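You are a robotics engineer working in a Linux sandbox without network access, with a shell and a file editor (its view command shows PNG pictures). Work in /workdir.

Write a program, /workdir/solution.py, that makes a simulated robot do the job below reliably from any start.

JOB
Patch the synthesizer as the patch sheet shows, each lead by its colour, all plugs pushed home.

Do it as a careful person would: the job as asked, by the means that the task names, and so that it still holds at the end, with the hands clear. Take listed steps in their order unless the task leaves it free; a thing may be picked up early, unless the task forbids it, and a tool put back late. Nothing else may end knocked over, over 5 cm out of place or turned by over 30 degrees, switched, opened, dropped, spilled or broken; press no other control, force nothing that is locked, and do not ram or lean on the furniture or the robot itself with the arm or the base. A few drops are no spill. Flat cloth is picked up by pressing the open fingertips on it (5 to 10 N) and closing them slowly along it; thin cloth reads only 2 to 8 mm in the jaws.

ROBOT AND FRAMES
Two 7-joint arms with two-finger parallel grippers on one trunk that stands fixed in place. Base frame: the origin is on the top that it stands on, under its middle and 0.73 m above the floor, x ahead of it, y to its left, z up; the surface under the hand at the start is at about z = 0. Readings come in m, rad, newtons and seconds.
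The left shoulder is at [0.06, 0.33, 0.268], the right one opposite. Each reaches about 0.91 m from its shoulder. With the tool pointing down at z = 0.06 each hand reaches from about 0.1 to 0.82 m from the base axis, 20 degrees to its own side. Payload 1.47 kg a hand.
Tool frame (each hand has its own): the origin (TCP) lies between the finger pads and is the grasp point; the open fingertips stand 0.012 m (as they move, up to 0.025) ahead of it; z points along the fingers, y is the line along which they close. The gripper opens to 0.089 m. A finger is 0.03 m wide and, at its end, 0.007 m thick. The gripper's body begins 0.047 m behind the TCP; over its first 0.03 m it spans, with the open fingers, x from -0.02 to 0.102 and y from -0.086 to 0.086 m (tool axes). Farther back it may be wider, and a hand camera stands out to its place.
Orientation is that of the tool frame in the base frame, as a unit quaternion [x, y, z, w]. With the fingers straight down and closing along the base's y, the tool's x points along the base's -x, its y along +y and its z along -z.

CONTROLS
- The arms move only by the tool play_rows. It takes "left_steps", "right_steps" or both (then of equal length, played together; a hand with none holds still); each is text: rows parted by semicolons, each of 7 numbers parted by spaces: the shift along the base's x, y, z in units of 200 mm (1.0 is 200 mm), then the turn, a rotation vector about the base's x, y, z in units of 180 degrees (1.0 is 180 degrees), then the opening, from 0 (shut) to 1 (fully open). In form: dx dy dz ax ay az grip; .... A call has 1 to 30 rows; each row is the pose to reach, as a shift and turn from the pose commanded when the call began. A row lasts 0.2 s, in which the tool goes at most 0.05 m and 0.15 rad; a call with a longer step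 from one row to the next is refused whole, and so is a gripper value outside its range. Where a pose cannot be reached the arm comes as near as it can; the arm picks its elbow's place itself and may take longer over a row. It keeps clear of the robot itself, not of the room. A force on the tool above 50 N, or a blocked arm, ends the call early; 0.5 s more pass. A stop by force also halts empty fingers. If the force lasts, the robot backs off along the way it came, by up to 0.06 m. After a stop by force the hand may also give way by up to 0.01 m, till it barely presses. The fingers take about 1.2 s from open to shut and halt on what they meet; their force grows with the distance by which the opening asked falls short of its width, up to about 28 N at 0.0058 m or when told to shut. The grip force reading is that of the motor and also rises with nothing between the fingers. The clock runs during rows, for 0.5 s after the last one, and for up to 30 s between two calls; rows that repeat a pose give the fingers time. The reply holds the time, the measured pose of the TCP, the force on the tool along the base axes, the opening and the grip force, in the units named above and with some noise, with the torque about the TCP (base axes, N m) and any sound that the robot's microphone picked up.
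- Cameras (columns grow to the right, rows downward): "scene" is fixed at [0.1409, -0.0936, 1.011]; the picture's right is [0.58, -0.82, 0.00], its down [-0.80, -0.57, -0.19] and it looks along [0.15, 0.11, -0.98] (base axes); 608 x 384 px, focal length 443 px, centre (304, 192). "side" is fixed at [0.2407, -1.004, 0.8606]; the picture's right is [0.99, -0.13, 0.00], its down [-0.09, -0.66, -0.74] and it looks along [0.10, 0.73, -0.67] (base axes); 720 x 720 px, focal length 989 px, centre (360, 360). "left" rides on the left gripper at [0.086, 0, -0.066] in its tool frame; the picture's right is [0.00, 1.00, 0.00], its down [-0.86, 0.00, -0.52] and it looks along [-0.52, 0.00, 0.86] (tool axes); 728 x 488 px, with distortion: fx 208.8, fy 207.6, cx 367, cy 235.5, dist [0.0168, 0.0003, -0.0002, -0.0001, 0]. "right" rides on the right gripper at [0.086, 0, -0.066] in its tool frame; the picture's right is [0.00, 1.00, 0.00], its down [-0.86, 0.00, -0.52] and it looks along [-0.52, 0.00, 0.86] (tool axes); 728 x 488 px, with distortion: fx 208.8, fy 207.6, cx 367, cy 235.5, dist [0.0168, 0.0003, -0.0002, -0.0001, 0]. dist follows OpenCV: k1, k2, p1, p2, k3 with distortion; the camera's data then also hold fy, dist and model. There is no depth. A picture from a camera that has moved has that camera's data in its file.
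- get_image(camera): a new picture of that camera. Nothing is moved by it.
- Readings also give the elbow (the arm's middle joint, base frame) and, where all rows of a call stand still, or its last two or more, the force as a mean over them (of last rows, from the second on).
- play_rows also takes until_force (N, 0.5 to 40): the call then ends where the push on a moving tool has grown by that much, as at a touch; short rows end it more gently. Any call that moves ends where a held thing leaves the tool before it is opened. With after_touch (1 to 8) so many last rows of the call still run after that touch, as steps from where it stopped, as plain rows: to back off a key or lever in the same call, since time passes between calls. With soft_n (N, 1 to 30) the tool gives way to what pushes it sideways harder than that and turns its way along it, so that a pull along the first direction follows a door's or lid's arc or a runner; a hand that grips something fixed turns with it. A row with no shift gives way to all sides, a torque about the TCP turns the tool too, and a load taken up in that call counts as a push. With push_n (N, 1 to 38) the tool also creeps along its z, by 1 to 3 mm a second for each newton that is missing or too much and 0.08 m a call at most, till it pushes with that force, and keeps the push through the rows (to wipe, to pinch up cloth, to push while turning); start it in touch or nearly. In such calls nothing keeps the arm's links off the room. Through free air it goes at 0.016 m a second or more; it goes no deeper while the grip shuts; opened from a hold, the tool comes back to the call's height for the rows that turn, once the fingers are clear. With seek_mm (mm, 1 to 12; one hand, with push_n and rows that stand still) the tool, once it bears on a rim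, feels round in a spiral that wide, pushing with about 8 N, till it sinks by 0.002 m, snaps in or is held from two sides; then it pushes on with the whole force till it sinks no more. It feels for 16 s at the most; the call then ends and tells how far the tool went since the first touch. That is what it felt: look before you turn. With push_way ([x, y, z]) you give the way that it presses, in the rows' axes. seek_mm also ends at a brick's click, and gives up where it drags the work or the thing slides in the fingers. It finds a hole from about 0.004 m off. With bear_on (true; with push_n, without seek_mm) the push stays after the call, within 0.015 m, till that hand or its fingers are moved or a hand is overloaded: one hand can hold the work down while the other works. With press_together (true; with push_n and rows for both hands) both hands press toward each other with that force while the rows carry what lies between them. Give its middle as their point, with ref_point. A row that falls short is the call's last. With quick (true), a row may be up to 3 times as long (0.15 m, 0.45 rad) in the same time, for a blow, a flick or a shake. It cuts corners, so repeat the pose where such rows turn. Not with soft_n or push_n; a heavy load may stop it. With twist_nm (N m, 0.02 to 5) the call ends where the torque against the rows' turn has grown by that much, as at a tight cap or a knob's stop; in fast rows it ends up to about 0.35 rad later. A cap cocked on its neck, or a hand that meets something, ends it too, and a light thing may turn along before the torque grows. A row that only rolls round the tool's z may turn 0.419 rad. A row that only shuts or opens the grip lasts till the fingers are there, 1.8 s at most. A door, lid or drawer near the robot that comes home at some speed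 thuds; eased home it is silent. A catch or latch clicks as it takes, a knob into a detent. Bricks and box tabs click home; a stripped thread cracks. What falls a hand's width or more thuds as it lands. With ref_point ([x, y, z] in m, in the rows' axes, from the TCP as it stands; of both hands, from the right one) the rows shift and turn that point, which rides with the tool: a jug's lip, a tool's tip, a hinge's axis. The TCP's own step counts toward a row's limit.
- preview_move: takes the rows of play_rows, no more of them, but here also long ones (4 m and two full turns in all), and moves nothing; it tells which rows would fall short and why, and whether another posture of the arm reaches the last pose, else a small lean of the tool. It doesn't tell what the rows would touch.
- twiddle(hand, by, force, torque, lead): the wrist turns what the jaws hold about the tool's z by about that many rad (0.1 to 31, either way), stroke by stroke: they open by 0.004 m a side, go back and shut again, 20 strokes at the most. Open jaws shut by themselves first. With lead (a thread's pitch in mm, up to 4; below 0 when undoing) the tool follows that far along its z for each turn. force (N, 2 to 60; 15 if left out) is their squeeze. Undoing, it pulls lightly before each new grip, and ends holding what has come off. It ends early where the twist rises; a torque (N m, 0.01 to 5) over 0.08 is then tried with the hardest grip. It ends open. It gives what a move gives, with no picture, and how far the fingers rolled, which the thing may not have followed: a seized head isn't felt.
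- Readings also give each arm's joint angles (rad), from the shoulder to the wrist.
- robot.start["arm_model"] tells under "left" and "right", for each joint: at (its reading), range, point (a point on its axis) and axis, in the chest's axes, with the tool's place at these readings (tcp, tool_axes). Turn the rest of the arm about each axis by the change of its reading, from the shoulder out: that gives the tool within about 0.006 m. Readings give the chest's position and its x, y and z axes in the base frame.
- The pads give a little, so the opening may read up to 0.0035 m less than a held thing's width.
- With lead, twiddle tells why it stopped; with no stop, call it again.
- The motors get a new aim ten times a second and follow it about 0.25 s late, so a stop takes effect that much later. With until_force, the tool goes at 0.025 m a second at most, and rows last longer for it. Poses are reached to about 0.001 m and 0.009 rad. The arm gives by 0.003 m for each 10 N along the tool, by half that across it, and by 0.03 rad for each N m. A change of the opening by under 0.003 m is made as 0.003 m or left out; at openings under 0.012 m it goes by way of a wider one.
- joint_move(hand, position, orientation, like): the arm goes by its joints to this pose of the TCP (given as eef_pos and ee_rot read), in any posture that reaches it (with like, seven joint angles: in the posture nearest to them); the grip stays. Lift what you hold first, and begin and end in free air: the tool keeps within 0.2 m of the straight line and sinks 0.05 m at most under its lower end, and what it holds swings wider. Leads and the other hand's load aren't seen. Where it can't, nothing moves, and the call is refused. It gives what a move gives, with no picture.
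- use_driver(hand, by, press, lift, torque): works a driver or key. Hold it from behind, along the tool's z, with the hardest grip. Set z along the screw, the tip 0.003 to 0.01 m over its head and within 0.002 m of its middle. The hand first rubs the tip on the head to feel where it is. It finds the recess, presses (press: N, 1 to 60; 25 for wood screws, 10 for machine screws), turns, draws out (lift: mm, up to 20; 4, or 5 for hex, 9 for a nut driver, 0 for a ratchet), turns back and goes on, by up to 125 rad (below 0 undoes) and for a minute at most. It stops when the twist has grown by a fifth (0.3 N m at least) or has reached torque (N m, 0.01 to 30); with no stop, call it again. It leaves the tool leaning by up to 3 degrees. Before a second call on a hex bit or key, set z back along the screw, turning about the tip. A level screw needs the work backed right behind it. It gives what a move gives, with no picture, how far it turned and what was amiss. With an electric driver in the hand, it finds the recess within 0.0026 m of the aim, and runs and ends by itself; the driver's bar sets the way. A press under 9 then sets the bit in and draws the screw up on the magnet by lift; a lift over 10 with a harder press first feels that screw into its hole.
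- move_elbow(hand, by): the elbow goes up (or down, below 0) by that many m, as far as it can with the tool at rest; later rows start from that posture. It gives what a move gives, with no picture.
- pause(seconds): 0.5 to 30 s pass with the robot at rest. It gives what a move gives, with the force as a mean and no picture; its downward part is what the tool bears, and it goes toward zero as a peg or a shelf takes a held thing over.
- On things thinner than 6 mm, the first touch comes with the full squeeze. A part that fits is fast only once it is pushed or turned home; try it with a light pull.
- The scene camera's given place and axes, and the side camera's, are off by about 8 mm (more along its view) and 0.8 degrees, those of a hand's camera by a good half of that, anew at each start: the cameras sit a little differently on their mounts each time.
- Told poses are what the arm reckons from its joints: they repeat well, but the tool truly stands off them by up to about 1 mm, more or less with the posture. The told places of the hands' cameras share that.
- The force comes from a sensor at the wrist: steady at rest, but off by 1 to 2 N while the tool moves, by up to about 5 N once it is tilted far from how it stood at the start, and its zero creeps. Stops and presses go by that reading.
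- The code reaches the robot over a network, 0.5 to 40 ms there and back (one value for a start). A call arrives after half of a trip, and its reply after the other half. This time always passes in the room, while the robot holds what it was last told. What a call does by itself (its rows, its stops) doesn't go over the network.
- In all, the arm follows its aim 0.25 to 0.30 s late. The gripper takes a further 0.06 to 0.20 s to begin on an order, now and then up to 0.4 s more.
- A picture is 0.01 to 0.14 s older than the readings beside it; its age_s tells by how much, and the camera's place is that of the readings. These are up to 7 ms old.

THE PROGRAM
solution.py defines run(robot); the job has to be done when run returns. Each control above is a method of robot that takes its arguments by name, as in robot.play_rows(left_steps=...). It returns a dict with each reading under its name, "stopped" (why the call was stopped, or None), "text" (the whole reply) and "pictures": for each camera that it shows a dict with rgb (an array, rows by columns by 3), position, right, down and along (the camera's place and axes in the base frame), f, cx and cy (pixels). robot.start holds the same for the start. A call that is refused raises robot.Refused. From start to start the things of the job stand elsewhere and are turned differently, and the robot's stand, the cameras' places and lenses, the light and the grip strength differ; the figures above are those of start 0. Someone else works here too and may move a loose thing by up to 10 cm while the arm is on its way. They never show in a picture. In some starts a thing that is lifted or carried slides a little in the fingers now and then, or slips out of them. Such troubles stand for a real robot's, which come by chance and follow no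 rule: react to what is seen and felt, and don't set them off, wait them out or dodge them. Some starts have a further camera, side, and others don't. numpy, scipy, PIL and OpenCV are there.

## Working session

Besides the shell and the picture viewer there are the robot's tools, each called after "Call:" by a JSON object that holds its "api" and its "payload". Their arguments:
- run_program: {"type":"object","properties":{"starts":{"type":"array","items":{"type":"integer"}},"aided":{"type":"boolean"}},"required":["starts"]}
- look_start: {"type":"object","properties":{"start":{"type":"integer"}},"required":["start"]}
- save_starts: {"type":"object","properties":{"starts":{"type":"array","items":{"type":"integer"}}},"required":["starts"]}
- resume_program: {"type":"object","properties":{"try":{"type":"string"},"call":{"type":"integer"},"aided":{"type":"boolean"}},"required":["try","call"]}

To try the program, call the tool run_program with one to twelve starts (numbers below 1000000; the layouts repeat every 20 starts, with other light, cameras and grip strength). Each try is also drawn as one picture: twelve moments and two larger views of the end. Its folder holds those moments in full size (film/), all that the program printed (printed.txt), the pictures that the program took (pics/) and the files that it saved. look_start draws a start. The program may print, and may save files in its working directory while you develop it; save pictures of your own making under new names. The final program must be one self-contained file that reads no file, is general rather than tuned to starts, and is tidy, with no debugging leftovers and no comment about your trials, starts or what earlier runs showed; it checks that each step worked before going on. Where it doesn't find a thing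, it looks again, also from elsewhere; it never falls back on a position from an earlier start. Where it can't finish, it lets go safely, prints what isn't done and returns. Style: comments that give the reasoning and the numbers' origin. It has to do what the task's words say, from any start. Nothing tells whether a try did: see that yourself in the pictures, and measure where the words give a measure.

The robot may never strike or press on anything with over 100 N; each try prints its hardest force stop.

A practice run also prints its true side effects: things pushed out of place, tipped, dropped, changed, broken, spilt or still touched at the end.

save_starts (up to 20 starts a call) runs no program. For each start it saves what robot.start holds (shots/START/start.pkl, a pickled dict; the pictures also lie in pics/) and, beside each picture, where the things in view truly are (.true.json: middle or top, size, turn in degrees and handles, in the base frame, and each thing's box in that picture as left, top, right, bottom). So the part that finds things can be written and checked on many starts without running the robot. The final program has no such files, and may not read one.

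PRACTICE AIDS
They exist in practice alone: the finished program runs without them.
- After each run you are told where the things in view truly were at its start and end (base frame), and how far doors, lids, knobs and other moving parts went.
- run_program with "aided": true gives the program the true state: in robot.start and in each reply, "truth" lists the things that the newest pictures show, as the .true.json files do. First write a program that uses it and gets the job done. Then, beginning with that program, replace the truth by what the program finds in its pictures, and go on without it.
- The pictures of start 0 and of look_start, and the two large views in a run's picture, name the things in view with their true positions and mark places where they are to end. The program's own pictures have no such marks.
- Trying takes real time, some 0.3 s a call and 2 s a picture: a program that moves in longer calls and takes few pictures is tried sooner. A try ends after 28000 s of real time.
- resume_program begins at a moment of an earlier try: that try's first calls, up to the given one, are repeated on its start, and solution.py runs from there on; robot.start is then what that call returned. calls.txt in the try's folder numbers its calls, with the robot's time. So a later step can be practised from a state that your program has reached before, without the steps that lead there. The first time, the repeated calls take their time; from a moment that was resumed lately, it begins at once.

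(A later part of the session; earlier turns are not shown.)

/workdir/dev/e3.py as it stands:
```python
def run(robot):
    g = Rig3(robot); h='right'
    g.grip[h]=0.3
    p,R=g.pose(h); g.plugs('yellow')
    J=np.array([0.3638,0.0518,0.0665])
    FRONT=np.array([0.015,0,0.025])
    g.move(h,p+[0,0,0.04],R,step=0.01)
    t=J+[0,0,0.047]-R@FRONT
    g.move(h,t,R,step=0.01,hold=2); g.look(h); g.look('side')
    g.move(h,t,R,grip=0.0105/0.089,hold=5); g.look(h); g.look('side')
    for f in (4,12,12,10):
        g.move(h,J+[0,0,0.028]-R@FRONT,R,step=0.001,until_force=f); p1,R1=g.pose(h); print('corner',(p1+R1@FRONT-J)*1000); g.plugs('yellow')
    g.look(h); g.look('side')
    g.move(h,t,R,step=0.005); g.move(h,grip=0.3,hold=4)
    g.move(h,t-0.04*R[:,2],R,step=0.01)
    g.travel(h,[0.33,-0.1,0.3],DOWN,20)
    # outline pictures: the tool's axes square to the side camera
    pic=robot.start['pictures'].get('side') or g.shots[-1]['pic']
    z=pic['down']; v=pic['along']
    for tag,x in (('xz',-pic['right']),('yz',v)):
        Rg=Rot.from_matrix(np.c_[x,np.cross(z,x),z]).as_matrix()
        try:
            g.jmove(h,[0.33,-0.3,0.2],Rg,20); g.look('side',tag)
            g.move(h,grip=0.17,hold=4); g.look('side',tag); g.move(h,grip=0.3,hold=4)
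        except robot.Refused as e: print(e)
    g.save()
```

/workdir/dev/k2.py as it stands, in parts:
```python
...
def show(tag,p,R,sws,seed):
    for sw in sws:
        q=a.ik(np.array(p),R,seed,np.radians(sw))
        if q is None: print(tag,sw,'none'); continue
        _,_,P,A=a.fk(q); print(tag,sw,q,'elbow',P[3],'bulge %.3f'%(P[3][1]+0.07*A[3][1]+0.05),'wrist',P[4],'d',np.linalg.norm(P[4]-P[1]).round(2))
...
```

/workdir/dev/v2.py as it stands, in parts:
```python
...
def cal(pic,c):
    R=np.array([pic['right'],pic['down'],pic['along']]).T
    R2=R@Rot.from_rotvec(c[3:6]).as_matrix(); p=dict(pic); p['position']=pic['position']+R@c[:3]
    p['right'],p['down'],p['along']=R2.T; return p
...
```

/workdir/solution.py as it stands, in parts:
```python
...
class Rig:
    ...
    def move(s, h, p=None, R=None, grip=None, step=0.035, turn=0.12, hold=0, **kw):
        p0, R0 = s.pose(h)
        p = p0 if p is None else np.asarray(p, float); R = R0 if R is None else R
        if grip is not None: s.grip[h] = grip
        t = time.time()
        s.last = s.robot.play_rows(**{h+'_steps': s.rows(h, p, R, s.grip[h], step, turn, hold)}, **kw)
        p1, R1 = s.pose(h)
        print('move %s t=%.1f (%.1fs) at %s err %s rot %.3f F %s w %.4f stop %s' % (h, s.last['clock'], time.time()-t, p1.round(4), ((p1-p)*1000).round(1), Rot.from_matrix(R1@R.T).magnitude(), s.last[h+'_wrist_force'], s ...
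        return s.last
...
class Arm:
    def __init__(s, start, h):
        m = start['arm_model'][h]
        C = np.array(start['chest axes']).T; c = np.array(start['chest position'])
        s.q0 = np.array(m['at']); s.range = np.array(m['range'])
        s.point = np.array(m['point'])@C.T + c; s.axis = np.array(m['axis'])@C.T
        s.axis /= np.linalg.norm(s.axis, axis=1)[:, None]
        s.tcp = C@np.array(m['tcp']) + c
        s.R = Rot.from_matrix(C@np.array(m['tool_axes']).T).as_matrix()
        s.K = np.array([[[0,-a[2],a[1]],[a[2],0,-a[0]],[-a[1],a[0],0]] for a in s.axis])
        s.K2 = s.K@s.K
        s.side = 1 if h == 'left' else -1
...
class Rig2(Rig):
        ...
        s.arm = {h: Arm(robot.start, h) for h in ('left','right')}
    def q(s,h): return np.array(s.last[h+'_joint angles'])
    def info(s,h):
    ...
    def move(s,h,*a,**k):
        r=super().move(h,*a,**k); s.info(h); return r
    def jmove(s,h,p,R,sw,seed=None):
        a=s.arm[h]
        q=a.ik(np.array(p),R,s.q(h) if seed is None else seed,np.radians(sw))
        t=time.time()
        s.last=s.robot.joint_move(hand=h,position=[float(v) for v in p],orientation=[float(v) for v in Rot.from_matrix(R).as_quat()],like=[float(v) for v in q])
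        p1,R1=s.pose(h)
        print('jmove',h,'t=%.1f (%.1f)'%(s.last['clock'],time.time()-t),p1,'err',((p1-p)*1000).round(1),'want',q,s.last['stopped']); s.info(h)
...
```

```bash
mkdir -p /workdir/src; cd /workdir; cat > src/a_head.py <<'E'
"""Patch a desktop synthesizer as its patch sheet shows.

The hand cameras find the panel, calibrate themselves on its jack rings and read the sheet.
Each plug is then taken by its barrel with the hand leaning over its cord, so that it can be
stood upright over the jack with the hand still clear of the panel. A plug that lies too near
the case for that grip is first laid down in a freer place. Over the jack both cameras measure
how the plug sits in the fingers; then it is pushed in until it snaps home.

Lengths are in metres, forces in newtons, and angles in degrees except for the joints'.
"""
import itertools
from collections import namedtuple

import cv2
import numpy as np
from scipy.optimize import least_squares
from scipy.spatial.transform import Rotation

X, Y, Z = np.eye(3)
DOWN = np.diag([-1.0, 1.0, -1.0])  # the tool's axes with the fingers straight down

# The things, as measured in rectified pictures. The synthesizer's frame has its origin on the
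# bench under the middle of the case, with x away from the robot and y to the left.
BOARD_Z, PANEL_Z = 0.009, 0.0665
BOARD = ((-0.160, -0.370, -0.1), (0.160, 0.370, BOARD_Z))
CASE = ((-0.098, -0.164, -0.1), (0.098, 0.164, PANEL_Z))
CHEEKS = (((-0.098, 0.150, -0.1), (0.098, 0.164, 0.070)),
          ((-0.098, -0.164, -0.1), (0.098, -0.150, 0.070)))
KNOBS = ((0.036, -0.137, 0.0), (0.060, 0.137, 0.081))
ROWS = {"OUT": -0.006, "IN": -0.061}
JACKS = {(row, column): np.array([x, 0.125 - 0.05 * column, PANEL_Z])
         for row, x in ROWS.items() for column in range(6)}
RING = (0.0040, 0.0086)  # inner and outer radius of the bright ring round a jack

# The sheet leans back by 60 degrees and draws the six modules in the panel's own order.
SHEET_WIDTH, SHEET_LENGTH, SHEET_LEAN = 0.42, 0.304, 60
SHEET_PITCH, SHEET_ROWS, SHEET_HEADER = 0.0645, {"OUT": 0.1746, "IN": 0.124}, 0.254

# A plug, along its axis from the middle of its coloured barrel toward the tip.
TAIL, SHOULDER, COLLAR, TIP = -0.0305, -0.0165, 0.0185, 0.0475
BARREL_RADIUS, PIN_RADIUS = 0.0075, 0.0032
HOME_Z = PANEL_Z + 0.018  # the barrel's middle once the collar is down on the jack
CORD_LENGTH = 0.42

# Each lead's hue with its tolerance, and the saturation that tells it from the most similar
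# things near by (the wall and the board's rim for yellow, the bench mat for green).
COLOURS = {"red": (358, 14, 0.47), "yellow": (49, 11, 0.54),
           "green": (134, 22, 0.42), "blue": (224, 20, 0.40)}

Plug = namedtuple("Plug", "centre axis")  # the barrel's middle, and the way the tip points
Pose = namedtuple("Pose", "at axes")      # a frame's origin and its axes as columns


class Trouble(Exception):
    """A step did not work; the caller may look again and retry."""


def unit(v):
    return v / np.linalg.norm(v, axis=-1, keepdims=True)


def turn(axis, degrees):
    return Rotation.from_rotvec(np.radians(degrees) * unit(np.asarray(axis, float))).as_matrix()


def angle_between(a, b):
    return np.degrees(np.arccos(np.clip(np.sum(unit(a) * unit(b), axis=-1), -1, 1)))


def turn_between(a, b):
    """The rotation vector (rad) that takes the axes a to the axes b."""
    return Rotation.from_matrix(b @ a.T).as_rotvec()


def to_world(frame, points):
    return np.asarray(points) @ frame.axes.T + frame.at


def to_frame(frame, points):
    return (np.asarray(points) - frame.at) @ frame.axes


def box_corners(box):
    return np.array(list(itertools.product(*zip(*box))))


def box_distance(points, box):
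    low, high = np.array(box)
    beyond = np.maximum(low - points, points - high)
    return np.linalg.norm(np.maximum(beyond, 0), axis=-1) + np.minimum(beyond.max(axis=-1), 0)


def segment_distance(points, a, b):
    share = np.clip((points - a) @ (b - a) / np.sum((b - a) ** 2), 0, 1)
    return np.linalg.norm(points - a - share[..., None] * (b - a), axis=-1)


def gripper_boxes(opening):
    """The gripper's outline in the tool frame, measured in side views; the fingertips first."""
    w = opening / 2
    finger = [((-0.0155, w, 0.012), (0.0155, w + 0.007, 0.025)),
              ((-0.0155, w, -0.018), (0.0155, w + 0.0135, 0.012)),
              ((-0.012, w, -0.030), (0.012, w + 0.022, -0.018)),
              ((-0.012, w, -0.038), (0.012, w + 0.036, -0.030)),
              ((-0.012, w, -0.075), (0.012, w + 0.050, -0.038))]
    boxes = []
    for (x0, y0, z0), (x1, y1, z1) in finger:
        boxes += [((x0, y0, z0), (x1, y1, z1)), ((x0, -y1, z0), (x1, -y0, z1))]
    return boxes + [((-0.026, -0.040, -0.075), (0.026, 0.040, -0.050)),   # palm
                    ((-0.038, -0.052, -0.158), (0.038, 0.052, -0.075)),   # body
                    ((-0.038, -0.038, -0.200), (0.038, 0.038, -0.158)),   # flange
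                    ((-0.057, -0.017, -0.122), (-0.035, 0.017, -0.084)),  # box on the body
                    ((0.035, -0.013, -0.130), (0.085, 0.013, -0.090)),    # camera bracket
                    ((0.076, -0.013, -0.100), (0.108, 0.013, -0.068))]    # camera


E
cat > src/b_see.py <<'E'
# ---------------------------------------------------------------------------------- seeing

class Camera:
    """What has been learnt about a hand's camera."""

    def __init__(self):
        self.mount = np.zeros(6)  # shift and turn (rad) from its told place, in its own axes
        self.gains = np.ones(3)   # white balance


class View:
    """A hand camera's picture, with the geometry that is needed to measure in it."""

    def __init__(self, picture, camera, grippers):
        """grippers: the pose and the opening of each hand, which may hide things."""
        self.picture, self.camera, self.grippers = picture, camera, grippers
        self.rgb = picture["rgb"].astype(np.float32)
        self.grey = self.rgb.mean(axis=2)
        self.height, self.width = self.grey.shape
        self.focal = np.array([picture["f"], picture["fy"]])
        self.middle = np.array([picture["cx"], picture["cy"]])
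        self.masks = {}
        self.place(camera.mount)
        self.covered = self.gripper_mask()

    def place(self, mount):
        told = np.column_stack([self.picture[k] for k in ("right", "down", "along")])
        self.at = self.picture["position"] + told @ mount[:3]
        self.axes = told @ Rotation.from_rotvec(mount[3:]).as_matrix()

    def project(self, points):
        """Pixel and depth of each point."""
        local = to_frame(self, points)
        depth = local[..., 2]
        x, y = (np.clip(local[..., i] / np.maximum(depth, 1e-3), -8, 8) for i in (0, 1))
        k1, k2, p1, p2, k3 = self.picture["dist"]
        r2 = x * x + y * y
        radial = 1 + r2 * (k1 + r2 * (k2 + r2 * k3))
        bent = np.stack([x * radial + 2 * p1 * x * y + p2 * (r2 + 2 * x * x),
                         y * radial + 2 * p2 * x * y + p1 * (r2 + 2 * y * y)], axis=-1)
        return self.middle + self.focal * bent, depth

    def rays(self, pixels):
        scaled = ((np.asarray(pixels) - self.middle) / self.focal).reshape(-1, 1, 2)
        flat = cv2.undistortPoints(scaled, np.eye(3), np.asarray(self.picture["dist"]))[:, 0]
        return unit(np.column_stack([flat, np.ones(len(flat))])) @ self.axes.T

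    def lookup(self, image, points, outside=0):
        """The image's value at the pixel nearest to each point."""
        pixels, depth = self.project(points)
        u, v = np.moveaxis(np.rint(pixels).astype(int), -1, 0)
        inside = (depth > 0.02) & (u >= 0) & (u < self.width) & (v >= 0) & (v < self.height)
        values = image[np.where(inside, v, 0), np.where(inside, u, 0)]
        return np.where(inside if image.ndim == 2 else inside[..., None], values, outside)

    def rectify(self, image, frame, xs, ys, z):
        """The image as it falls on a level plane: rows along the frame's x, columns along y."""
        grid = np.stack(np.broadcast_arrays(xs[:, None], ys[None], z), axis=-1)
        pixels = self.project(to_world(frame, grid))[0].astype(np.float32)
        return cv2.remap(image, pixels[..., 0], pixels[..., 1], cv2.INTER_LINEAR)

    def gripper_mask(self):
        mask = np.zeros(self.grey.shape, np.uint8)
        mask[450:] = 1  # the camera's own gripper body fills the last rows
        for pose, opening in self.grippers:
            for box in gripper_boxes(opening):
                pixels, depth = self.project(to_world(pose, box_corners(box)))
                if depth.min() > 0.03:
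                    cv2.fillConvexPoly(mask, cv2.convexHull(np.rint(pixels).astype(np.int32)), 1)
        return cv2.dilate(mask, np.ones((5, 5), np.uint8)) > 0

    def shows(self, points):
        return ~self.lookup(self.covered, points, True)

    def mask(self, colour):
        """How much of each pixel has a lead's colour, from 0 to 1."""
        if colour not in self.masks:
            rgb = cv2.GaussianBlur(self.rgb * self.camera.gains.astype(np.float32), (0, 0), 0.6)
            hue, saturation, value = cv2.split(cv2.cvtColor(rgb, cv2.COLOR_RGB2HSV))
            saturation *= value / (value + 6)  # grain alone gives dark pixels a colour
            for name, (own, tolerance, least) in COLOURS.items():
                off = np.abs((hue - own + 180) % 360 - 180)
                self.masks[name] = (np.clip((tolerance - off) / 6 + 0.5, 0, 1)
                                    * np.clip((saturation - least) / 0.2 + 0.5, 0, 1))
        return self.masks[colour]


def balance_white(view, synth):
    """The board is a neutral grey, and the median passes over what lies on it."""
    spots = np.array([(x, y, BOARD_Z) for x in np.arange(-0.145, 0.15, 0.005)
                      for y in np.arange(-0.35, 0.35, 0.005) if x < -0.125 or abs(y) > 0.24])
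    spots = to_world(synth, spots)
    spots = spots[view.shows(spots)]
    if len(spots) < 100:
        raise Trouble("too little of the board is in view")
    grey = np.median(view.lookup(view.rgb, spots), axis=0)
    view.camera.gains = grey.mean() / grey


def ring_scores(image, step):
    """Normalised correlation of a rectified picture with a jack's ring."""
    reach = int(0.0115 / step)
    r = np.hypot(*np.mgrid[-reach:reach + 1, -reach:reach + 1]) * step
    window = (r < 0.0115).astype(np.float32)
    window /= window.sum()
    ring = np.clip(np.minimum(r - RING[0], RING[1] - r) / 0.001 + 0.5, 0, 1)
    ring -= np.sum(ring * window)
    ring /= np.sqrt(np.sum(ring ** 2 * window))
    spread = cv2.filter2D(image ** 2, -1, window) - cv2.filter2D(image, -1, window) ** 2
    # The floor under the spread keeps the grain on a plain surface from scoring.
    return cv2.filter2D(image, -1, ring * window) / np.sqrt(np.maximum(spread, 0) + 9)


def find_panel(view, jacks):
    """Search the whole picture for these jacks' rings: the mean score, and the frame."""
    step = 0.0015
    xs, ys = np.arange(0.0, 0.7, step), np.arange(-0.5, 0.5, step)
    flat = view.rectify(view.grey, Pose(np.zeros(3), np.eye(3)), xs, ys, PANEL_Z)
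    # The blur and widening allow for a camera that is not yet calibrated.
    scores = cv2.dilate(np.maximum(ring_scores(flat, step), 0), np.ones((3, 3), np.uint8))
    scores = cv2.GaussianBlur(scores, (0, 0), 0.7)
    best = (0.0, None)
    for yaw in np.arange(-45, 46, 1.5):
        axes = turn(Z, yaw)
        shifts = [np.rint((axes @ JACKS[jack])[:2] / step).astype(int) for jack in jacks]
        total = sum(np.roll(scores, -shift, axis=(0, 1)) for shift in shifts) / len(jacks)
        i, j = np.unravel_index(total.argmax(), total.shape)
        if total[i, j] > best[0]:
            best = (total[i, j], Pose(np.array([xs[i], ys[j], 0.0]), axes))
    return best


def find_rings(view, synth, jacks, reach):
    """The pixels at the middle of those jacks' rings that show clearly near their places."""
    step, found = 0.0005, {}
    border = int(0.012 / step)
    span = np.arange(-reach - border * step, reach + border * step, step)
    for jack in jacks:
        x, y, z = JACKS[jack]
        rim = [(x + dx, y + dy, z) for dx in (-0.008, 0.008) for dy in (-0.008, 0.008)]
        if not view.shows(to_world(synth, rim)).all():
            continue
        scores = ring_scores(view.rectify(view.grey, synth, x + span, y + span, z), step)
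        inner = scores[border:-border, border:-border]
        i, j = np.unravel_index(inner.argmax(), inner.shape)
        if inner[i, j] > 0.72 and 0 < i < len(inner) - 1 and 0 < j < len(inner) - 1:
            fine = [0.5 * (a - c) / (a - 2 * b + c)
                    for a, b, c in (inner[i - 1:i + 2, j], inner[i, j - 1:j + 2])]
            dx, dy = span[[i + border, j + border]] + step * np.array(fine)
            found[jack] = view.project(to_world(synth, (x + dx, y + dy, z)))[0]
    return found


def fit_panel(sightings, synth, cameras=()):
    """Fit the synthesizer's frame, and these cameras' mounts, to (view, rings) pairs."""
    # The cameras sit about 4 mm and half a degree off their told places.
    expected = np.array([0.004] * 3 + [0.008] * 3)

    def apply(values):
        for camera, mount in zip(cameras, values[3:].reshape(-1, 6)):
            camera.mount = mount * expected
        for view, _ in sightings:
            if view.camera in cameras:
                view.place(view.camera.mount)
        return Pose(synth.at + 0.001 * np.array([*values[:2], 0]), turn(Z, values[2]) @ synth.axes)

    def misses(values):
        frame = apply(values)
        pixels = [view.project(to_world(frame, [JACKS[jack] for jack in rings]))[0]
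                  - list(rings.values()) for view, rings in sightings if rings]
        return np.concatenate([np.concatenate(pixels).ravel() / 0.5, values[3:]])

    first = np.concatenate([np.zeros(3)] + [camera.mount / expected for camera in cameras])
    fit = least_squares(misses, first, loss="soft_l1")
    return apply(fit.x), 0.5 * np.median(np.abs(fit.fun))


def anchor(view, synth, rings, near):
    """Shift a view so that the rings next to a point fall where they are seen.

    This cancels the millimetre by which an arm's told pose is off in that posture.
    """
    places = to_world(synth, [JACKS[jack] for jack in rings])
    rays = view.rays(list(rings.values()))
    weights = 1 / (1 + (np.linalg.norm(places - near, axis=1) / 0.06) ** 2)
    across = (np.eye(3) - rays[:, :, None] * rays[:, None, :]) * weights[:, None, None]
    view.at = view.at + np.linalg.solve(across.sum(axis=0) + 0.05 * np.eye(3),
                                        np.einsum("nij,nj->i", across, places - view.at))


def sheet_points(across, up):
    """Points on the paper in the sheet's frame, which lies at the middle of its lower edge."""
    across, up = np.broadcast_arrays(across, up)
    lean = np.radians(SHEET_LEAN)
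    return np.stack([up * np.cos(lean), across, up * np.sin(lean)], axis=-1)


def read_sheet(view):
    """The sheet's frame and, for each colour, the two jacks that the sheet draws in it."""
    across = np.array([(2.5 - column) * SHEET_PITCH for _, column in JACKS])
    up = np.array([SHEET_ROWS[row] for row, _ in JACKS])
    rgb = view.rgb * view.camera.gains.astype(np.float32)
    darkest = cv2.GaussianBlur(rgb.min(axis=2), (0, 0), 1.2)
    ink = 1 - darkest / (cv2.dilate(darkest, np.ones((25, 25), np.uint8)) + 1)
    ink[view.covered] = 0

    def inked(places, axes, dy, dup):
        return view.lookup(ink, places[:, None] + sheet_points(across + dy, up + dup) @ axes.T)

    def search(middle, yaws, reach, step):
        """Every jack is drawn as a dot with bare paper beside it, below the header strip."""
        span = np.arange(-reach, reach + step / 2, step)
        places = middle + np.array(list(itertools.product(span, span, [0])))
        best = (-np.inf, None, None)
        for yaw in yaws:
            axes = turn(Z, yaw)
            dots = sum(inked(places, axes, dy, dup) for dy, dup in
                       ((0.004, 0), (-0.004, 0), (0, 0.004), (0, -0.004))) / 4
            paper = sum(inked(places, axes, dy, dup) for dy, dup in
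                        ((0.017, 0), (-0.017, 0), (0.006, -0.014), (-0.006, -0.014))) / 4
            header = inked(places, axes, 0.026, SHEET_HEADER - up)
            scores = np.minimum(dots - paper, 0.5).mean(axis=1) + 0.2 * header.mean(axis=1)
            if scores.max() > best[0]:
                best = (scores.max(), places[scores.argmax()], yaw)
        return best[1:]

    ahead = view.at + view.axes[:, 2] * (0.15 - view.at[2]) / view.axes[2, 2]
    place, yaw = search(np.array([ahead[0] - 0.08, ahead[1], 0]), range(-24, 25, 4), 0.16, 0.005)
    place, yaw = search(place, yaw + np.arange(-3, 4), 0.008, 0.001)
    sheet = Pose(place, turn(Z, yaw))

    disc = np.array([(dy, dup) for dy in np.linspace(-0.006, 0.006, 7)
                     for dup in np.linspace(-0.005, 0.005, 7)])
    spots = to_world(sheet, sheet_points(across[:, None] + disc[:, 0], up[:, None] + disc[:, 1]))
    if not view.shows(spots).all():
        raise Trouble("part of the sheet is hidden")
    patch = {}
    for colour in COLOURS:
        filled = view.lookup(view.mask(colour), spots).mean(axis=1)
        patch[colour] = [jack for jack, share in zip(JACKS, filled) if share > 0.55]
        if sorted(row for row, _ in patch[colour]) != ["IN", "OUT"]:
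            raise Trouble(f"the sheet's {colour} lead is not clear")
    return sheet, patch


def plug_outline(eye, rays, centres, axes):
    """For each plug and ray: how far the ray passes outside the plug's coloured part, and
    where along the plug it passes."""
    offsets = centres - eye
    cos = axes @ rays.T
    sin = np.sqrt(np.maximum(1 - cos ** 2, 1e-4))
    across = np.abs(np.cross(axes, offsets) @ rays.T) / sin
    along = (cos * (offsets @ rays.T) - np.sum(offsets * axes, axis=1)[:, None]) / sin ** 2

    def cylinder(start, end, radius):
        cap = np.sqrt(np.maximum(radius ** 2 - across ** 2, 0)) * np.abs(cos)
        return np.maximum(across - radius, np.maximum(start - along, along - end) * sin - cap)

    sleeve = np.interp(along, (TAIL, SHOULDER), (0.0028, 0.0043))
    coloured = np.minimum(cylinder(SHOULDER, -SHOULDER, BARREL_RADIUS),
                          cylinder(TAIL - 0.004, SHOULDER, sleeve))
    metal = np.minimum(cylinder(-SHOULDER, COLLAR, 0.006), cylinder(COLLAR, TIP, PIN_RADIUS))
    return np.where(cos < 0, np.maximum(coloured, -metal), coloured), along


def behind_case(synth, eye, points):
    """Whether the synthesizer stands between the eye and each point."""
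    start = to_frame(synth, eye)
    way = to_frame(synth, points) - start
    ends = (np.array(CASE)[:, None] - start) / np.where(way == 0, 1e-9, way)
    enter, leave = ends.min(axis=0).max(axis=-1), ends.max(axis=0).min(axis=-1)
    return (enter < leave) & (enter < 1) & (leave > 0)


class Evidence:
    """The pixels of one view round a point, to compare with the outline of a plug."""

    def __init__(self, view, colour, synth, centre):
        self.eye = view.at
        self.range = np.linalg.norm(centre - view.at)
        pixels = view.project(centre + box_corners(((-0.03,) * 3, (0.03,) * 3)))[0]
        low = np.maximum(pixels.min(axis=0).astype(int), 0)
        high = np.minimum(pixels.max(axis=0).astype(int), (view.width, view.height))
        stride = 2 if self.range < 0.14 else 1
        u, v = (a.ravel() for a in np.meshgrid(*map(np.arange, low, high, (stride, stride))))
        self.pixel = self.range / view.focal[0]
        self.rays = view.rays(np.column_stack([u, v])) if len(u) else np.zeros((0, 3))
        self.seen = view.mask(colour)[v, u]
        # Where something else may be in front, the lack of colour tells nothing.
        others = sum(view.mask(other)[v, u] for other in COLOURS if other != colour)
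        self.hidden = (view.covered[v, u] | (others > 0.3)
                       | behind_case(synth, view.at, view.at + self.rays * (self.range - 0.01)))
        self.keep(np.linalg.norm(np.cross(self.rays, centre - view.at), axis=1) < 0.038)

    def keep(self, chosen):
        self.rays, self.seen, self.hidden = self.rays[chosen], self.seen[chosen], self.hidden[chosen]

    def outline(self, plug):
        return (a[0] for a in plug_outline(self.eye, self.rays, plug.centre[None], plug.axis[None]))

    def misses(self, outside, blur):
        """The colour that the outline predicts, less the colour seen."""
        miss = 0.5 - 0.5 * np.tanh(outside / blur) - self.seen
        return np.where(self.hidden, np.minimum(miss, 0), miss)

    def match(self, plug):
        """The share of the plug in plain view, and how well the colour fills just that outline."""
        outside, along = self.outline(plug)
        inside = outside < -0.6 * self.pixel
        border = (outside > self.pixel) & (outside < self.pixel + 0.004) & (along > TAIL)
        plain = inside & (~self.hidden | (self.seen > 0.5))
        if plain.sum() < 8 or not border.any():
            return 0.0, 0.0
        return plain.sum() / inside.sum(), self.seen[plain].mean() - self.seen[border].mean()


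def fit_plug(views, colour, synth, plug, doubt=(0.02, 40)):
    """Refine a plug's pose on its outline in the views. Gives the pose and each view's match.

    doubt: how far off the given pose may be, in place and in direction.
    """
    first = plug
    for blur in (0.0022, 0.0):
        evidence = [Evidence(view, colour, synth, plug.centre) for view in views]
        for item in evidence:
            outside, along = item.outline(plug)
            item.keep((outside < 0.005 + 2 * blur) & (along > TAIL))
        base, sideways = plug, np.linalg.svd(plug.axis[None])[2][1:]

        def moved(values):
            return Plug(base.centre + 0.001 * values[:3],
                        unit(base.axis + 0.05 * values[3:5] @ sideways))

        def misses(values):
            trial = moved(values)
            # A threshold makes an outline a little too wide or narrow: one value for each view.
            parts = [item.misses(next(item.outline(trial)) + 0.5 * item.pixel * bias,
                                 max(blur, item.pixel)) for item, bias in zip(evidence, values[5:])]
            return np.concatenate(parts + [0.3 * values[5:],
                                           0.5 * (trial.centre - first.centre) / doubt[0],
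                                           0.5 * (trial.axis - first.axis) / np.radians(doubt[1])])

        plug = moved(least_squares(misses, np.zeros(5 + len(views)), loss="soft_l1", f_scale=0.3,
                                   ftol=1e-4, max_nfev=25).x)
    return plug, np.array([Evidence(view, colour, synth, plug.centre).match(plug) for view in views])


def is_plug(matches, views_needed=2):
    """Whether enough views show the plug plainly, and none that could see it speaks against it."""
    plain = matches[matches[:, 0] > 0.35, 1]
    return len(plain) >= views_needed and plain.min() > 0.42 and plain.mean() > 0.58


def guess_plug(views, colour, synth, point):
    """The pose near a point whose outline best fills the colour, from all directions."""
    count = np.arange(160)
    z, spin = 1 - (count + 0.5) / 80, count * np.pi * (3 - np.sqrt(5))  # an even spiral
    ways = np.column_stack([np.sqrt(1 - z * z) * np.cos(spin), np.sqrt(1 - z * z) * np.sin(spin), z])
    axes = np.tile(ways, (5, 1))
    centres = point + axes * np.repeat(np.linspace(-0.010, 0.010, 5), len(ways))[:, None]
    costs = np.zeros(len(axes))
    for view in views:
        item = Evidence(view, colour, synth, point)
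        item.keep(slice(None, None, len(item.rays) // 700 + 1))
        if len(item.rays):
            outside = plug_outline(item.eye, item.rays, centres, axes)[0]
            costs += np.mean(item.misses(outside, 0.002) ** 2, axis=1)
    return Plug(centres[costs.argmin()], axes[costs.argmin()])


def find_plugs(views, colour, synth, wanted):
    """The plugs of a colour that two or more views agree on, at the places that wanted allows."""
    # A barrel is three times as thick as its cord: it lies where every view shows thick colour.
    thickness = []
    for view in views:
        solid = cv2.morphologyEx((view.mask(colour) > 0.5).astype(np.uint8), cv2.MORPH_CLOSE,
                                 np.ones((3, 3), np.uint8))
        thickness.append(cv2.distanceTransform(solid, cv2.DIST_L2, 5))
    candidates = []
    for view, thick in zip(views, thickness):
        smooth = cv2.GaussianBlur(thick, (0, 0), 1.5)
        v, u = np.nonzero((smooth == cv2.dilate(smooth, np.ones((11, 11), np.uint8))) & (thick > 2.5))
        for ray in view.rays(np.column_stack([u, v])) if len(u) else ():
            points = view.at + ray * np.arange(0.08, 0.6, 0.002)[:, None]
            points = points[wanted(points)]
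            radii = np.array([other.lookup(image, points) * other.project(points)[1] / other.focal[0]
                              for other, image in zip(views, thickness)])
            score = np.sort(np.where(radii < 0.013, np.minimum(radii, BARREL_RADIUS), 0), axis=0)
            if len(points) and score[-2].max() > 0.004:
                best = (score[-2] + 0.5 * score.sum(axis=0)).argmax()
                candidates.append((score[-2, best], points[best]))
    found, tried = [], []
    for _, point in sorted(candidates, key=lambda candidate: -candidate[0]):
        if len(tried) == 10 or any(np.linalg.norm(point - other) < 0.012 for other in tried):
            continue
        tried.append(point)
        plug, matches = fit_plug(views, colour, synth, guess_plug(views, colour, synth, point))
        if is_plug(matches) and wanted(plug.centre[None])[0]:
            found.append((np.sum(matches[:, 0] * matches[:, 1]), plug))
    plugs = []
    for _, plug in sorted(found, key=lambda entry: -entry[0]):
        # Lines of sight to two different plugs also cross: a blob can serve only one plug.
        if not any(np.linalg.norm(np.cross(unit(plug.centre - view.at), other.centre - view.at))
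                   < 0.008 for other in plugs for view in views):
            plugs.append(plug)
    return plugs


E
cat > dev/t1.py <<'E'
import pickle,json,time,os,sys
exec(open('src/a_head.py').read()+open('src/b_see.py').read())
np.set_printoptions(precision=4,suppress=True,linewidth=200)
def views_of(st):
    g=[(Pose(np.array(st[h+'_eef_pos']),Rotation.from_quat(st[h+'_ee_rot']).as_matrix()),st[h+'_gripper_width']) for h in('left','right')]
    return [View(st['pictures'][h],Camera(),g) for h in('left','right')]
if __name__=='__main__':
  for s in sorted(map(int,os.listdir('shots'))):
    st=pickle.load(open(f'shots/{s}/start.pkl','rb')); T=json.load(open(f'shots/{s}/pics/000_scene.true.json'))['things']
    sy=[t for t in T if t['name']=='desktop synthesizer'][0]
    out=[]; V=views_of(st); t=time.time()
    for v in V:
        sc,f=find_panel(v,list(JACKS)); r=find_rings(v,f,list(JACKS),0.008)
        out.append('%.2f %s n=%d'%(sc,((f.at-sy['centre'])[:2]*1000).round(0),len(r)))
    print(s,out,'%.1fs'%(time.time()-t))
E
python3 dev/t1.py
```

```text
0 ['0.84 [1. 0.] n=12', '0.81 [-3.  5.] n=11'] 0.4s
1 ['0.88 [5. 3.] n=12', '0.83 [-2.  1.] n=12'] 0.3s
2 ['0.87 [-1.  4.] n=11', '0.73 [-4.  7.] n=11'] 0.3s
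3 ['0.82 [7. 2.] n=10', '0.82 [ 4. -1.] n=11'] 0.4s
4 ['0.81 [-2.  1.] n=10', '0.85 [3. 1.] n=12'] 0.3s
5 ['0.83 [-4.  3.] n=12', '0.51 [54. -6.] n=6'] 0.3s
6 ['0.84 [3. 6.] n=10', '0.82 [-2. -5.] n=11'] 0.4s
7 ['0.88 [6. 6.] n=12', '0.86 [1. 3.] n=12'] 0.3s
8 ['0.83 [1. 0.] n=10', '0.84 [-1.  3.] n=12'] 0.4s
9 ['0.87 [-2. -0.] n=12', '0.49 [55. -0.] n=6'] 0.3s
10 ['0.83 [-1. -1.] n=10', '0.82 [-2. -1.] n=9'] 0.3s
11 ['0.89 [ 0. -0.] n=12', '0.85 [-2.  4.] n=12'] 0.3s
12 ['0.78 [ 0. -5.] n=12', '0.88 [2. 1.] n=12'] 0.3s
13 ['0.80 [-4.  2.] n=10', '0.76 [ 5. -7.] n=9'] 0.3s
14 ['0.82 [ 0. -6.] n=9', '0.89 [-2. -0.] n=12'] 0.3s
15 ['0.61 [ 0. -4.] n=12', '0.80 [ 5. -2.] n=12'] 0.3s
16 ['0.73 [-1. -4.] n=10', '0.87 [8. 0.] n=12'] 0.3s
17 ['0.81 [-1. -3.] n=10', '0.77 [ 2. -1.] n=11'] 0.3s
18 ['0.81 [2. 0.] n=10', '0.60 [ 2. 62.] n=9'] 0.3s
19 ['0.77 [-5.  0.] n=11', '0.75 [-2. -3.] n=9'] 0.3s
120 ['0.86 [-5. -1.] n=12', '0.79 [0. 3.] n=10'] 0.3s
221 ['0.82 [-5.  1.] n=10', '0.80 [ 5. -0.] n=12'] 0.3s
322 ['0.86 [ 1. -2.] n=12', '0.81 [10. -6.] n=10'] 0.3s
423 ['0.83 [-3. -4.] n=10', '0.80 [1. 5.] n=11'] 0.3s
524 ['0.59 [ -5. -10.] n=11', '0.82 [ 1. -5.] n=10'] 0.3s
625 ['0.87 [-4. -3.] n=12', '0.80 [4. 9.] n=10'] 0.3s
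726 ['0.71 [9. 3.] n=11', '0.83 [5. 4.] n=11'] 0.3s
827 ['0.85 [1. 2.] n=12', '0.74 [-3.  2.] n=8'] 0.3s
928 ['0.83 [ 2. -6.] n=10', '0.72 [2. 6.] n=12'] 0.3s
1029 ['0.87 [-5. -3.] n=12', '0.77 [-1. -2.] n=9'] 0.3s
1130 ['0.45 [ 52. -12.] n=6', '0.89 [ 4. -4.] n=12'] 0.3s
1231 ['0.71 [3. 9.] n=10', '0.74 [ 6. -9.] n=11'] 0.3s
1332 ['0.82 [-2.  5.] n=11', '0.43 [ -5. -44.] n=8'] 0.3s
1433 ['0.59 [-4.  8.] n=10', '0.66 [2. 6.] n=11'] 0.3s
1534 ['0.79 [5. 3.] n=9', '0.82 [2. 3.] n=10'] 0.3s
1635 ['0.80 [-2. -2.] n=12', '0.84 [-6.  1.] n=12'] 0.3s
1736 ['0.80 [-1.  5.] n=10', '0.86 [2. 3.] n=12'] 0.3s
1837 ['0.81 [ 2. -3.] n=10', '0.82 [ 1. -3.] n=10'] 0.3s
1938 ['0.81 [1. 5.] n=10', '0.81 [-4. -3.] n=10'] 0.3s
2039 ['0.71 [-7. -6.] n=11', '0.86 [ 5. -4.] n=12'] 0.3s
```

```bash
cd /workdir; cat > dev/t2.py <<'E'
exec(open('dev/t1.py').read().split("if __name__")[0])
S=pickle.load(open('runs/002_start0/shots.pkl','rb'))
cam=Camera()
def mk(s,cam): return View(s['pic'],cam,[(Pose(*s['poses'][h]),s['widths'][h]) for h in('left','right')])
V=[mk(S[i],cam) for i in range(7)]
sc,f=find_panel(V[0],list(JACKS)); print(sc,f)
sight=[(v,find_rings(v,f,list(JACKS),0.012)) for v in V]
print([len(r) for v,r in sight])
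f,e=fit_panel(sight,f,[cam]); print(f,e,cam.mount)
balance_white(V[0],f); print(cam.gains)
t=time.time(); print(read_sheet(V[5]),time.time()-t)
def wanted(p): 
    l=to_frame(f,p); return (p[:,2]>0.004)&(p[:,2]<0.14)&(box_distance(l,CASE)>0.002)&(l[:,0]<0.18)
for c in ('blue','green'):
    t=time.time(); P=find_plugs([V[6],V[2],V[4]],c,f,wanted); print(c,time.time()-t)
    for p in P: print(p.centre+0.0085*p.axis,p.axis,fit_plug([V[6],V[2],V[4]],c,f,p)[1].ravel())
for s in sorted(map(int,os.listdir('shots')))[:40:2]:
    st=pickle.load(open(f'shots/{s}/start.pkl','rb')); T=json.load(open(f'shots/{s}/pics/000_scene.true.json'))['things']
    V=views_of(st)
    sc,f=max((find_panel(v,list(JACKS)) for v in V),key=lambda a:a[0])
    f,e=fit_panel([(v,find_rings(v,f,list(JACKS),0.014)) for v in V],f,[v.camera for v in V])
    for v in V: balance_white(v,f)
    out=[];t=time.time()
    for c in COLOURS:
        tr=np.array([t['centre'] for t in T if t['name']==c+' synthesizer plug'])
        for p in find_plugs(V,c,f,wanted):
            d=p.centre+0.0085*p.axis-tr; d=d[np.linalg.norm(d,axis=1).argmin()]
            out.append('%s%s %.0f'%(c[0],(d*1000).round().astype(int),angle_between(p.axis,-X)))
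    print(s,'%.1fs'%(time.time()-t),*out)
E
python3 dev/t2.py
```

```text
0.77360916 Pose(at=array([ 0.3675, -0.0245,  0.    ]), axes=array([[1., 0., 0.],
       [0., 1., 0.],
       [0., 0., 1.]]))
[12, 12, 9, 11, 12, 0, 4]
Pose(at=array([ 0.3699, -0.0232,  0.    ]), axes=array([[ 1.    ,  0.0002,  0.    ],
       [-0.0002,  1.    ,  0.    ],
       [ 0.    ,  0.    ,  1.    ]])) 0.11601855007120321 [ 0.0013  0.0024 -0.0043 -0.0014 -0.0043  0.0073]
[0.8812 1.0447 1.1014]
(Pose(at=array([ 0.556 , -0.0433,  0.    ]), axes=array([[ 0.9998,  0.0175,  0.    ],
       [-0.0175,  0.9998,  0.    ],
       [ 0.    ,  0.    ,  1.    ]])), {'red': [('OUT', 3), ('IN', 0)], 'yellow': [('OUT', 1), ('IN', 5)], 'green': [('OUT', 5), ('IN', 3)], 'blue': [('OUT', 0), ('IN', 2)]}) 0.477461576461792
blue 0.9091918468475342
[0.2751 0.17   0.016 ] [-1.      0.0052  0.0074] [1.     0.9932 1.     0.9854 0.4657 0.9971]
[0.2747 0.2145 0.0177] [-0.9966  0.0087  0.0818] [1.     0.9953 1.     0.9913 0.3729 0.9794]
green 0.03758716583251953
0 1.9s r[-1 -3 -4] 1 r[-1 -3 -4] 2 y[-1 -2 -3] 1 b[-1 -1  1] 7
2 1.4s r[-2  2  2] 5 y[-2  2  1] 3 g[1 0 1] 6 b[1 1 0] 3
4 2.1s r[ 1 -4 -3] 6 r[ 0 -4 -4] 6 y[ 0 -2 -2] 1 g[ 2 -2 -1] 3 g[ 2 -2 -1] 4 b[ 1 -2 -1] 1
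6 1.8s y[ 2  0 -1] 2 g[ 2  0 -2] 1 g[ 2  0 -2] 1 b[ 2  0 -1] 1
8 2.3s r[ 0 -5 -4] 1 r[ 0 -4 -3] 1 y[ 0 -3 -2] 2 g[ 2 -1 -4] 1 g[ 2 -1 -3] 2 b[ 2 -2 -2] 1
10 3.0s r[0 0 1] 6 r[ 1 -2 -1] 2 y[ 1 -3 -2] 4 g[ 2 -3  0] 5 g[ 2 -3  0] 5 b[ 2 -2 -1] 1
12 2.2s r[0 0 0] 1 y[ 1 -1 -1] 2 g[ 3  0 -2] 3 g[ 3  0 -2] 5 b[ 2  0 -1] 1
14 2.0s r[ 0 -2  1] 1 r[ 1 -2  1] 1 y[ 1 -2  0] 2 g[-1 -5  1] 3 g[-1 -6  1] 4 b[ 0 -3  0] 1
16 1.5s r[6 2 1] 1 r[6 3 2] 3 y[6 1 0] 1 g[ 5 -2  3] 5 b[ 5 -1  1] 2
18 1.3s y[ 1  0 -1] 1 g[ 2 -2  1] 1 g[ 2 -3  1] 0 b[ 2 -1  0] 0 b[10 -2 43] 0
120 2.1s r[-1  0  0] 3 r[-1  0  0] 1 y[-1  1  0] 2 g[-4 -2  0] 3 g[-3 -1  0] 3 b[-3 -1  0] 2
322 2.4s r[ 8 -3 -2] 1 r[ 8 -3 -2] 2 y[ 7 -2 -2] 2 g[ 4 -2 -1] 5 g[ 4 -2 -2] 3 b[ 5 -2 -1] 2
524 1.4s g[-1 -2 -2] 1 g[ 0 -2 -3] 1 b[-1 -2 -2] 2 b[ 7 -2 40] 0
726 1.2s y[ 5 -2 -2] 1 b[ 5 -3  2] 6
928 0.9s y[ 2 -4 -3] 1 b[ 5 -4  4] 13
1130 0.1s
1332 2.0s r[ 0  1 -3] 1 r[ 0  1 -2] 1 y[ 0  2 -2] 1 g[-3  3  0] 5 b[-3  2 -1] 2
1534 2.6s r[ 4  0 -2] 0 r[ 4 -1 -1] 1 y[ 4  0 -2] 1 g[ 3 -2  0] 5 g[ 3 -2  0] 4 b[ 3  0 -1] 1
1736 1.5s r[ 3  0 -1] 1 r[ 3  0 -1] 1 y[ 3  1 -1] 1 b[ 2 -1  8] 15
1938 2.2s r[-3 -1 -2] 1 r[-2 -2 -2] 1 y[-2 -1 -1] 2 g[ 2 -1 -2] 1 g[ 1 -1 -1] 3 b[ 1 -1 -1] 1
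```

```bash
cd /workdir; python3 - <<'E'
s=open('src/b_see.py').read()
s=s.replace("""    ends = (np.array(CASE)[:, None] - start) / np.where(way == 0, 1e-9, way)
""","""    case = np.array(CASE) + [[-0.003, -0.003, 0], [0.003, 0.003, 0.005]]  # with cheeks and doubt
    ends = (case[:, None] - start) / np.where(way == 0, 1e-9, way)
""")
s=s.replace('''def fit_plug(views, colour, synth, plug, doubt=(0.02, 40)):
    """Refine a plug's pose on its outline in the views. Gives the pose and each view's match.

    doubt: how far off the given pose may be, in place and in direction.
    """
    first = plug
''','''def fit_plug(views, colour, synth, plug):
    """Refine a plug's pose on its outline in the views. Gives the pose and each view's match."""
    first = plug
    # One view cannot tell depth, so there the plug keeps its height and its slope.
    stiffness = np.array([1, 1, 1 if len(views) > 1 else 400])
''')
s=s.replace("""                                           0.5 * (trial.centre - first.centre) / doubt[0],
                                           0.5 * (trial.axis - first.axis) / np.radians(doubt[1])])""",
"""                                           25 * stiffness * (trial.centre - first.centre),
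                                           0.7 * stiffness * (trial.axis - first.axis)])""")
s=s.replace("""        if not any(np.linalg.norm(np.cross(unit(plug.centre - view.at), other.centre - view.at))
                   < 0.008 for other in plugs for view in views):
            plugs.append(plug)""","""        sights = [(view.at, view.at + unit(plug.centre - view.at)) for view in views]
        if not any(segment_distance(plug_points(other, SHOULDER, COLLAR), *sight).min() < 0.006
                   for other in plugs for sight in sights):
            plugs.append(plug)""")
open('src/b_see.py','w').write(s)
s=open('src/a_head.py').read()
s=s.replace('''def gripper_boxes(''','''def plug_points(plug, start=TAIL, end=TIP):
    return plug.centre + np.linspace(start, end, 10)[:, None] * plug.axis


def gripper_boxes(''')
s=s.replace("import itertools\n","import functools\nimport itertools\n")
open('src/a_head.py','w').write(s)
E
cat > src/c_move.py <<'E'
# ---------------------------------------------------------------------------------- moving

@functools.lru_cache(maxsize=None)
def gripper_points(opening):
    """Points over the gripper's outline; the first 16 are the corners of the fingertips."""
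    boxes = gripper_boxes(opening)
    points = [box_corners(box) for box in boxes[:2]]
    for box in boxes[2:]:
        ticks = [np.linspace(a, b, int(np.ceil((b - a) / 0.02)) + 1) for a, b in zip(*box)]
        grid = np.array(list(itertools.product(*ticks)))
        points.append(grid[box_distance(grid, box) > -1e-6])
    return np.concatenate(points)


def stack(poses):
    return Pose(np.array([pose.at for pose in poses]), np.array([pose.axes for pose in poses]))


def carry_points(tools, points):
    """Points given in the tool frame, for each of a stack of tool poses."""
    return tools.at[:, None] + points @ tools.axes.transpose(0, 2, 1)


def blend(a, b, pivot=np.zeros(3)):
    """Poses after a and up to b, 25 mm or 0.15 rad apart; the tool's point pivot goes straight."""
    start, end, spin = to_world(a, pivot), to_world(b, pivot), turn_between(a.axes, b.axes)
    count = int(max(np.linalg.norm(end - start) / 0.025, np.linalg.norm(spin) / 0.15)) + 1
    poses = []
    for share in np.arange(1, count + 1) / count:
        axes = Rotation.from_rotvec(spin * share).as_matrix() @ a.axes
        poses.append(Pose(start + share * (end - start) - axes @ pivot, axes))
    return poses


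def raised(pose, by):
    return Pose(pose.at + by * Z, pose.axes)


def shortfall(value, wanted):
    """0 where the value is as large as wanted, rising to 1 where it is nothing."""
    return np.maximum(1 - value / wanted, 0)


class Scene:
    """Where things are, and how much room they leave."""

    def __init__(self):
        self.synth = self.sheet = None
        self.seated = {}  # jack: colour
        self.loose = {}   # colour: plugs last seen lying about
        # A wall may stand at the bench's end. The arms' own feet show that there is room to here.
        self.reach = {1: 0.465, -1: 0.465}

    def jack(self, jack):
        return to_world(self.synth, JACKS[jack])

    def ground(self, points):
        """The height of the surface under each point."""
        local = to_frame(self.synth, points)[..., :2]
        height = np.zeros(local.shape[:-1])
        for low, high in (BOARD, CASE, *CHEEKS):
            height[np.all((local > low[:2]) & (local < high[:2]), axis=-1)] = high[2]
        return height

    def room(self, points):
        """Each point's distance from the bench, the board, the synthesizer and the sheet."""
        if self.synth is None:
            return points[..., 2] - 0.2  # until it is seen, keep well over the work
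        local = to_frame(self.synth, points)
        room = functools.reduce(np.minimum, (box_distance(local, box) for box in
                                             (BOARD, CASE, KNOBS, *CHEEKS)), points[..., 2])
        # Until the sheet is read, all the room behind the board may be taken by it.
        sheet = self.sheet or Pose(to_world(self.synth, 0.16 * X), self.synth.axes)
        paper = Pose(sheet.at, sheet.axes @ turn(Y, -SHEET_LEAN))
        half = SHEET_WIDTH / 2 if self.sheet else 0.5
        return np.minimum(room, box_distance(to_frame(paper, points),
                                             ((0, -half, -0.2), (SHEET_LENGTH, half, 0))))

    def cord_room(self, points):
        """Distance from the space that the cords of seated plugs arch through (0.17 m high)."""
        if not self.seated:
            return np.full(points.shape[:-1], np.inf)
        return box_distance(to_frame(self.synth, points), ((-0.2, -0.33, 0), (0.2, 0.33, 0.18)))

    def plug_obstacles(self, but=None):
        """Points along the plugs that stand or lie about."""
        plugs = [Plug(self.jack(jack) + (HOME_Z - PANEL_Z) * Z, -Z) for jack in self.seated]
        plugs += [plug for plugs in self.loose.values() for plug in plugs if plug is not but]
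        return np.concatenate([np.zeros((0, 3))] + [plug_points(plug) for plug in plugs])

    def cord_stems(self):
        """Points along the seated plugs' cords, which rise straight for some 4 cm."""
        return np.array([self.jack(jack) + height * Z for jack in self.seated
                         for height in np.arange(0.055, 0.095, 0.008)]).reshape(-1, 3)

    def hand_room(self, tools, opening, but=None):
        """The least room round the gripper at each tool pose; its tips may touch the ground."""
        points = carry_points(tools, gripper_points(opening))
        room = self.room(points[:, 16:]).min(axis=1)
        if self.synth is None:
            return room
        plugs = gripper_distances(tools, opening, self.plug_obstacles(but)) - BARREL_RADIUS
        return np.minimum(room, plugs.min(axis=1, initial=np.inf))


def gripper_distances(tools, opening, points):
    """The distance of each point from the gripper, at each tool pose."""
    local = (points - tools.at[:, None]) @ tools.axes
    return functools.reduce(np.minimum, (box_distance(local, box) for box in gripper_boxes(opening)))


class Arm:
    """An arm's kinematics, for many postures at once. The third joint is the spare one."""

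    FREE = [0, 1, 3, 4, 5, 6]
    BENDS = np.linspace(-0.9, 0.9, 7)  # farther bends bring the shoulder near a singular posture
    # Balls round the upper arm, the elbow and its bulges, the forearm, the wrist and the hand.
    RADII = np.array([0.06, 0.06, 0.055, 0.055, 0.055, 0.05, 0.05, 0.05, 0.065, 0.05,
                      0.055, 0.065, 0.04, 0.03])

    def __init__(self, start, name):
        model = start["arm_model"][name]
        chest = Pose(np.array(start["chest position"]), np.array(start["chest axes"]).T)
        self.told = np.array(model["at"])
        self.low, self.high = np.array(model["range"]).T
        self.points = to_world(chest, model["point"])
        self.ways = unit(np.array(model["axis"]) @ chest.axes.T)
        self.tool = Pose(to_world(chest, model["tcp"]), Rotation.from_matrix(
            chest.axes @ np.array(model["tool_axes"]).T).as_matrix())
        self.crosses = np.array([np.cross(np.eye(3), way) for way in self.ways])
        self.side = 1 if name == "left" else -1

    def forward(self, joints):
        """The tool poses, and a point on each joint's axis and its direction."""
        angles = (np.atleast_2d(joints) - self.told)[..., None, None]
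        turns = (np.eye(3) + np.sin(angles) * self.crosses
                 + (1 - np.cos(angles)) * (self.crosses @ self.crosses))
        axes, shift = np.tile(np.eye(3), (len(turns), 1, 1)), np.zeros((len(turns), 3))
        points, ways = np.empty((2, len(turns), 7, 3))
        for i in range(7):
            points[:, i], ways[:, i] = axes @ self.points[i] + shift, axes @ self.ways[i]
            axes = axes @ turns[:, i]
            shift = points[:, i] - axes @ self.points[i]
        return Pose(axes @ self.tool.at + shift, axes @ self.tool.axes), points, ways

    def jacobian(self, tools, points, ways):
        # Turns are weighted by 0.3 m, about the distance from the wrist to the fingertips.
        columns = np.concatenate([np.cross(ways, tools.at[:, None] - points), 0.3 * ways], axis=2)
        return columns[:, self.FREE].transpose(0, 2, 1)

    def solve(self, goals, joints):
        """The postures that reach the goals, from these seeds; NaN where none is found."""
        joints = np.array(joints, float)
        for _ in range(20):
            tools, points, ways = self.forward(joints)
            x, z = tools.axes[..., 0], tools.axes[..., 2]
            roll = np.arctan2(np.sum(z * np.cross(x, goals.axes[..., 0]), axis=1),
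                              np.sum(x * goals.axes[..., 0], axis=1))
            spin = np.cross(z, goals.axes[..., 2]) + z * roll[:, None]
            error = np.concatenate([goals.at - tools.at, 0.3 * spin], axis=1)
            there = np.abs(error).max(axis=1) < 1e-4
            if there.all():
                break
            jacobian = self.jacobian(tools, points, ways)
            across = jacobian.transpose(0, 2, 1)
            step = np.linalg.solve(across @ jacobian + 2e-5 * np.eye(6), across @ error[..., None])[..., 0]
            joints[:, self.FREE] += step / np.maximum(1, np.abs(step[:, :5]).max(axis=1) / 0.4)[:, None]
        joints[~there] = np.nan
        return joints

    def postures(self, goals):
        """For each goal, the elbow-up posture at each bend."""
        goals = Pose(*(np.repeat(part, len(self.BENDS), axis=0) for part in goals))
        wrist = goals.at - 0.247 * goals.axes[..., 2] - self.points[0]
        seeds = np.tile([0, 0.1, 0, 2.2, 0, 1.0, 0], (len(wrist), 1))
        seeds[:, 2] = np.resize(self.BENDS, len(wrist))
        seeds[:, 0] = np.arctan2(wrist[:, 1], wrist[:, 0]) * self.ways[0, 2] - seeds[:, 2]
        joints = self.solve(goals, seeds)
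        joints[:, [4, 6]] = (joints[:, [4, 6]] + np.pi) % (2 * np.pi) - np.pi
        return joints.reshape(-1, len(self.BENDS), 7)

    def balls(self, tools, points, ways):
        elbow, wrist = points[:, 3], points[:, 4]
        forearm = ways[:, 4] * np.sign(np.sum(ways[:, 4] * (wrist - elbow), axis=1))[:, None]
        arm = [(points[:, 1] + elbow) / 2, elbow, elbow + 0.065 * ways[:, 3],
               elbow - 0.065 * ways[:, 3], wrist - 0.26 * forearm, wrist - 0.19 * forearm,
               wrist - 0.13 * forearm, wrist - 0.07 * forearm, wrist]
        hand = carry_points(tools, np.array([(0, 0, -0.22), (0, 0, -0.15), (0, 0, -0.07),
                                             (0, 0, -0.005), (0.09, 0, -0.09)]))
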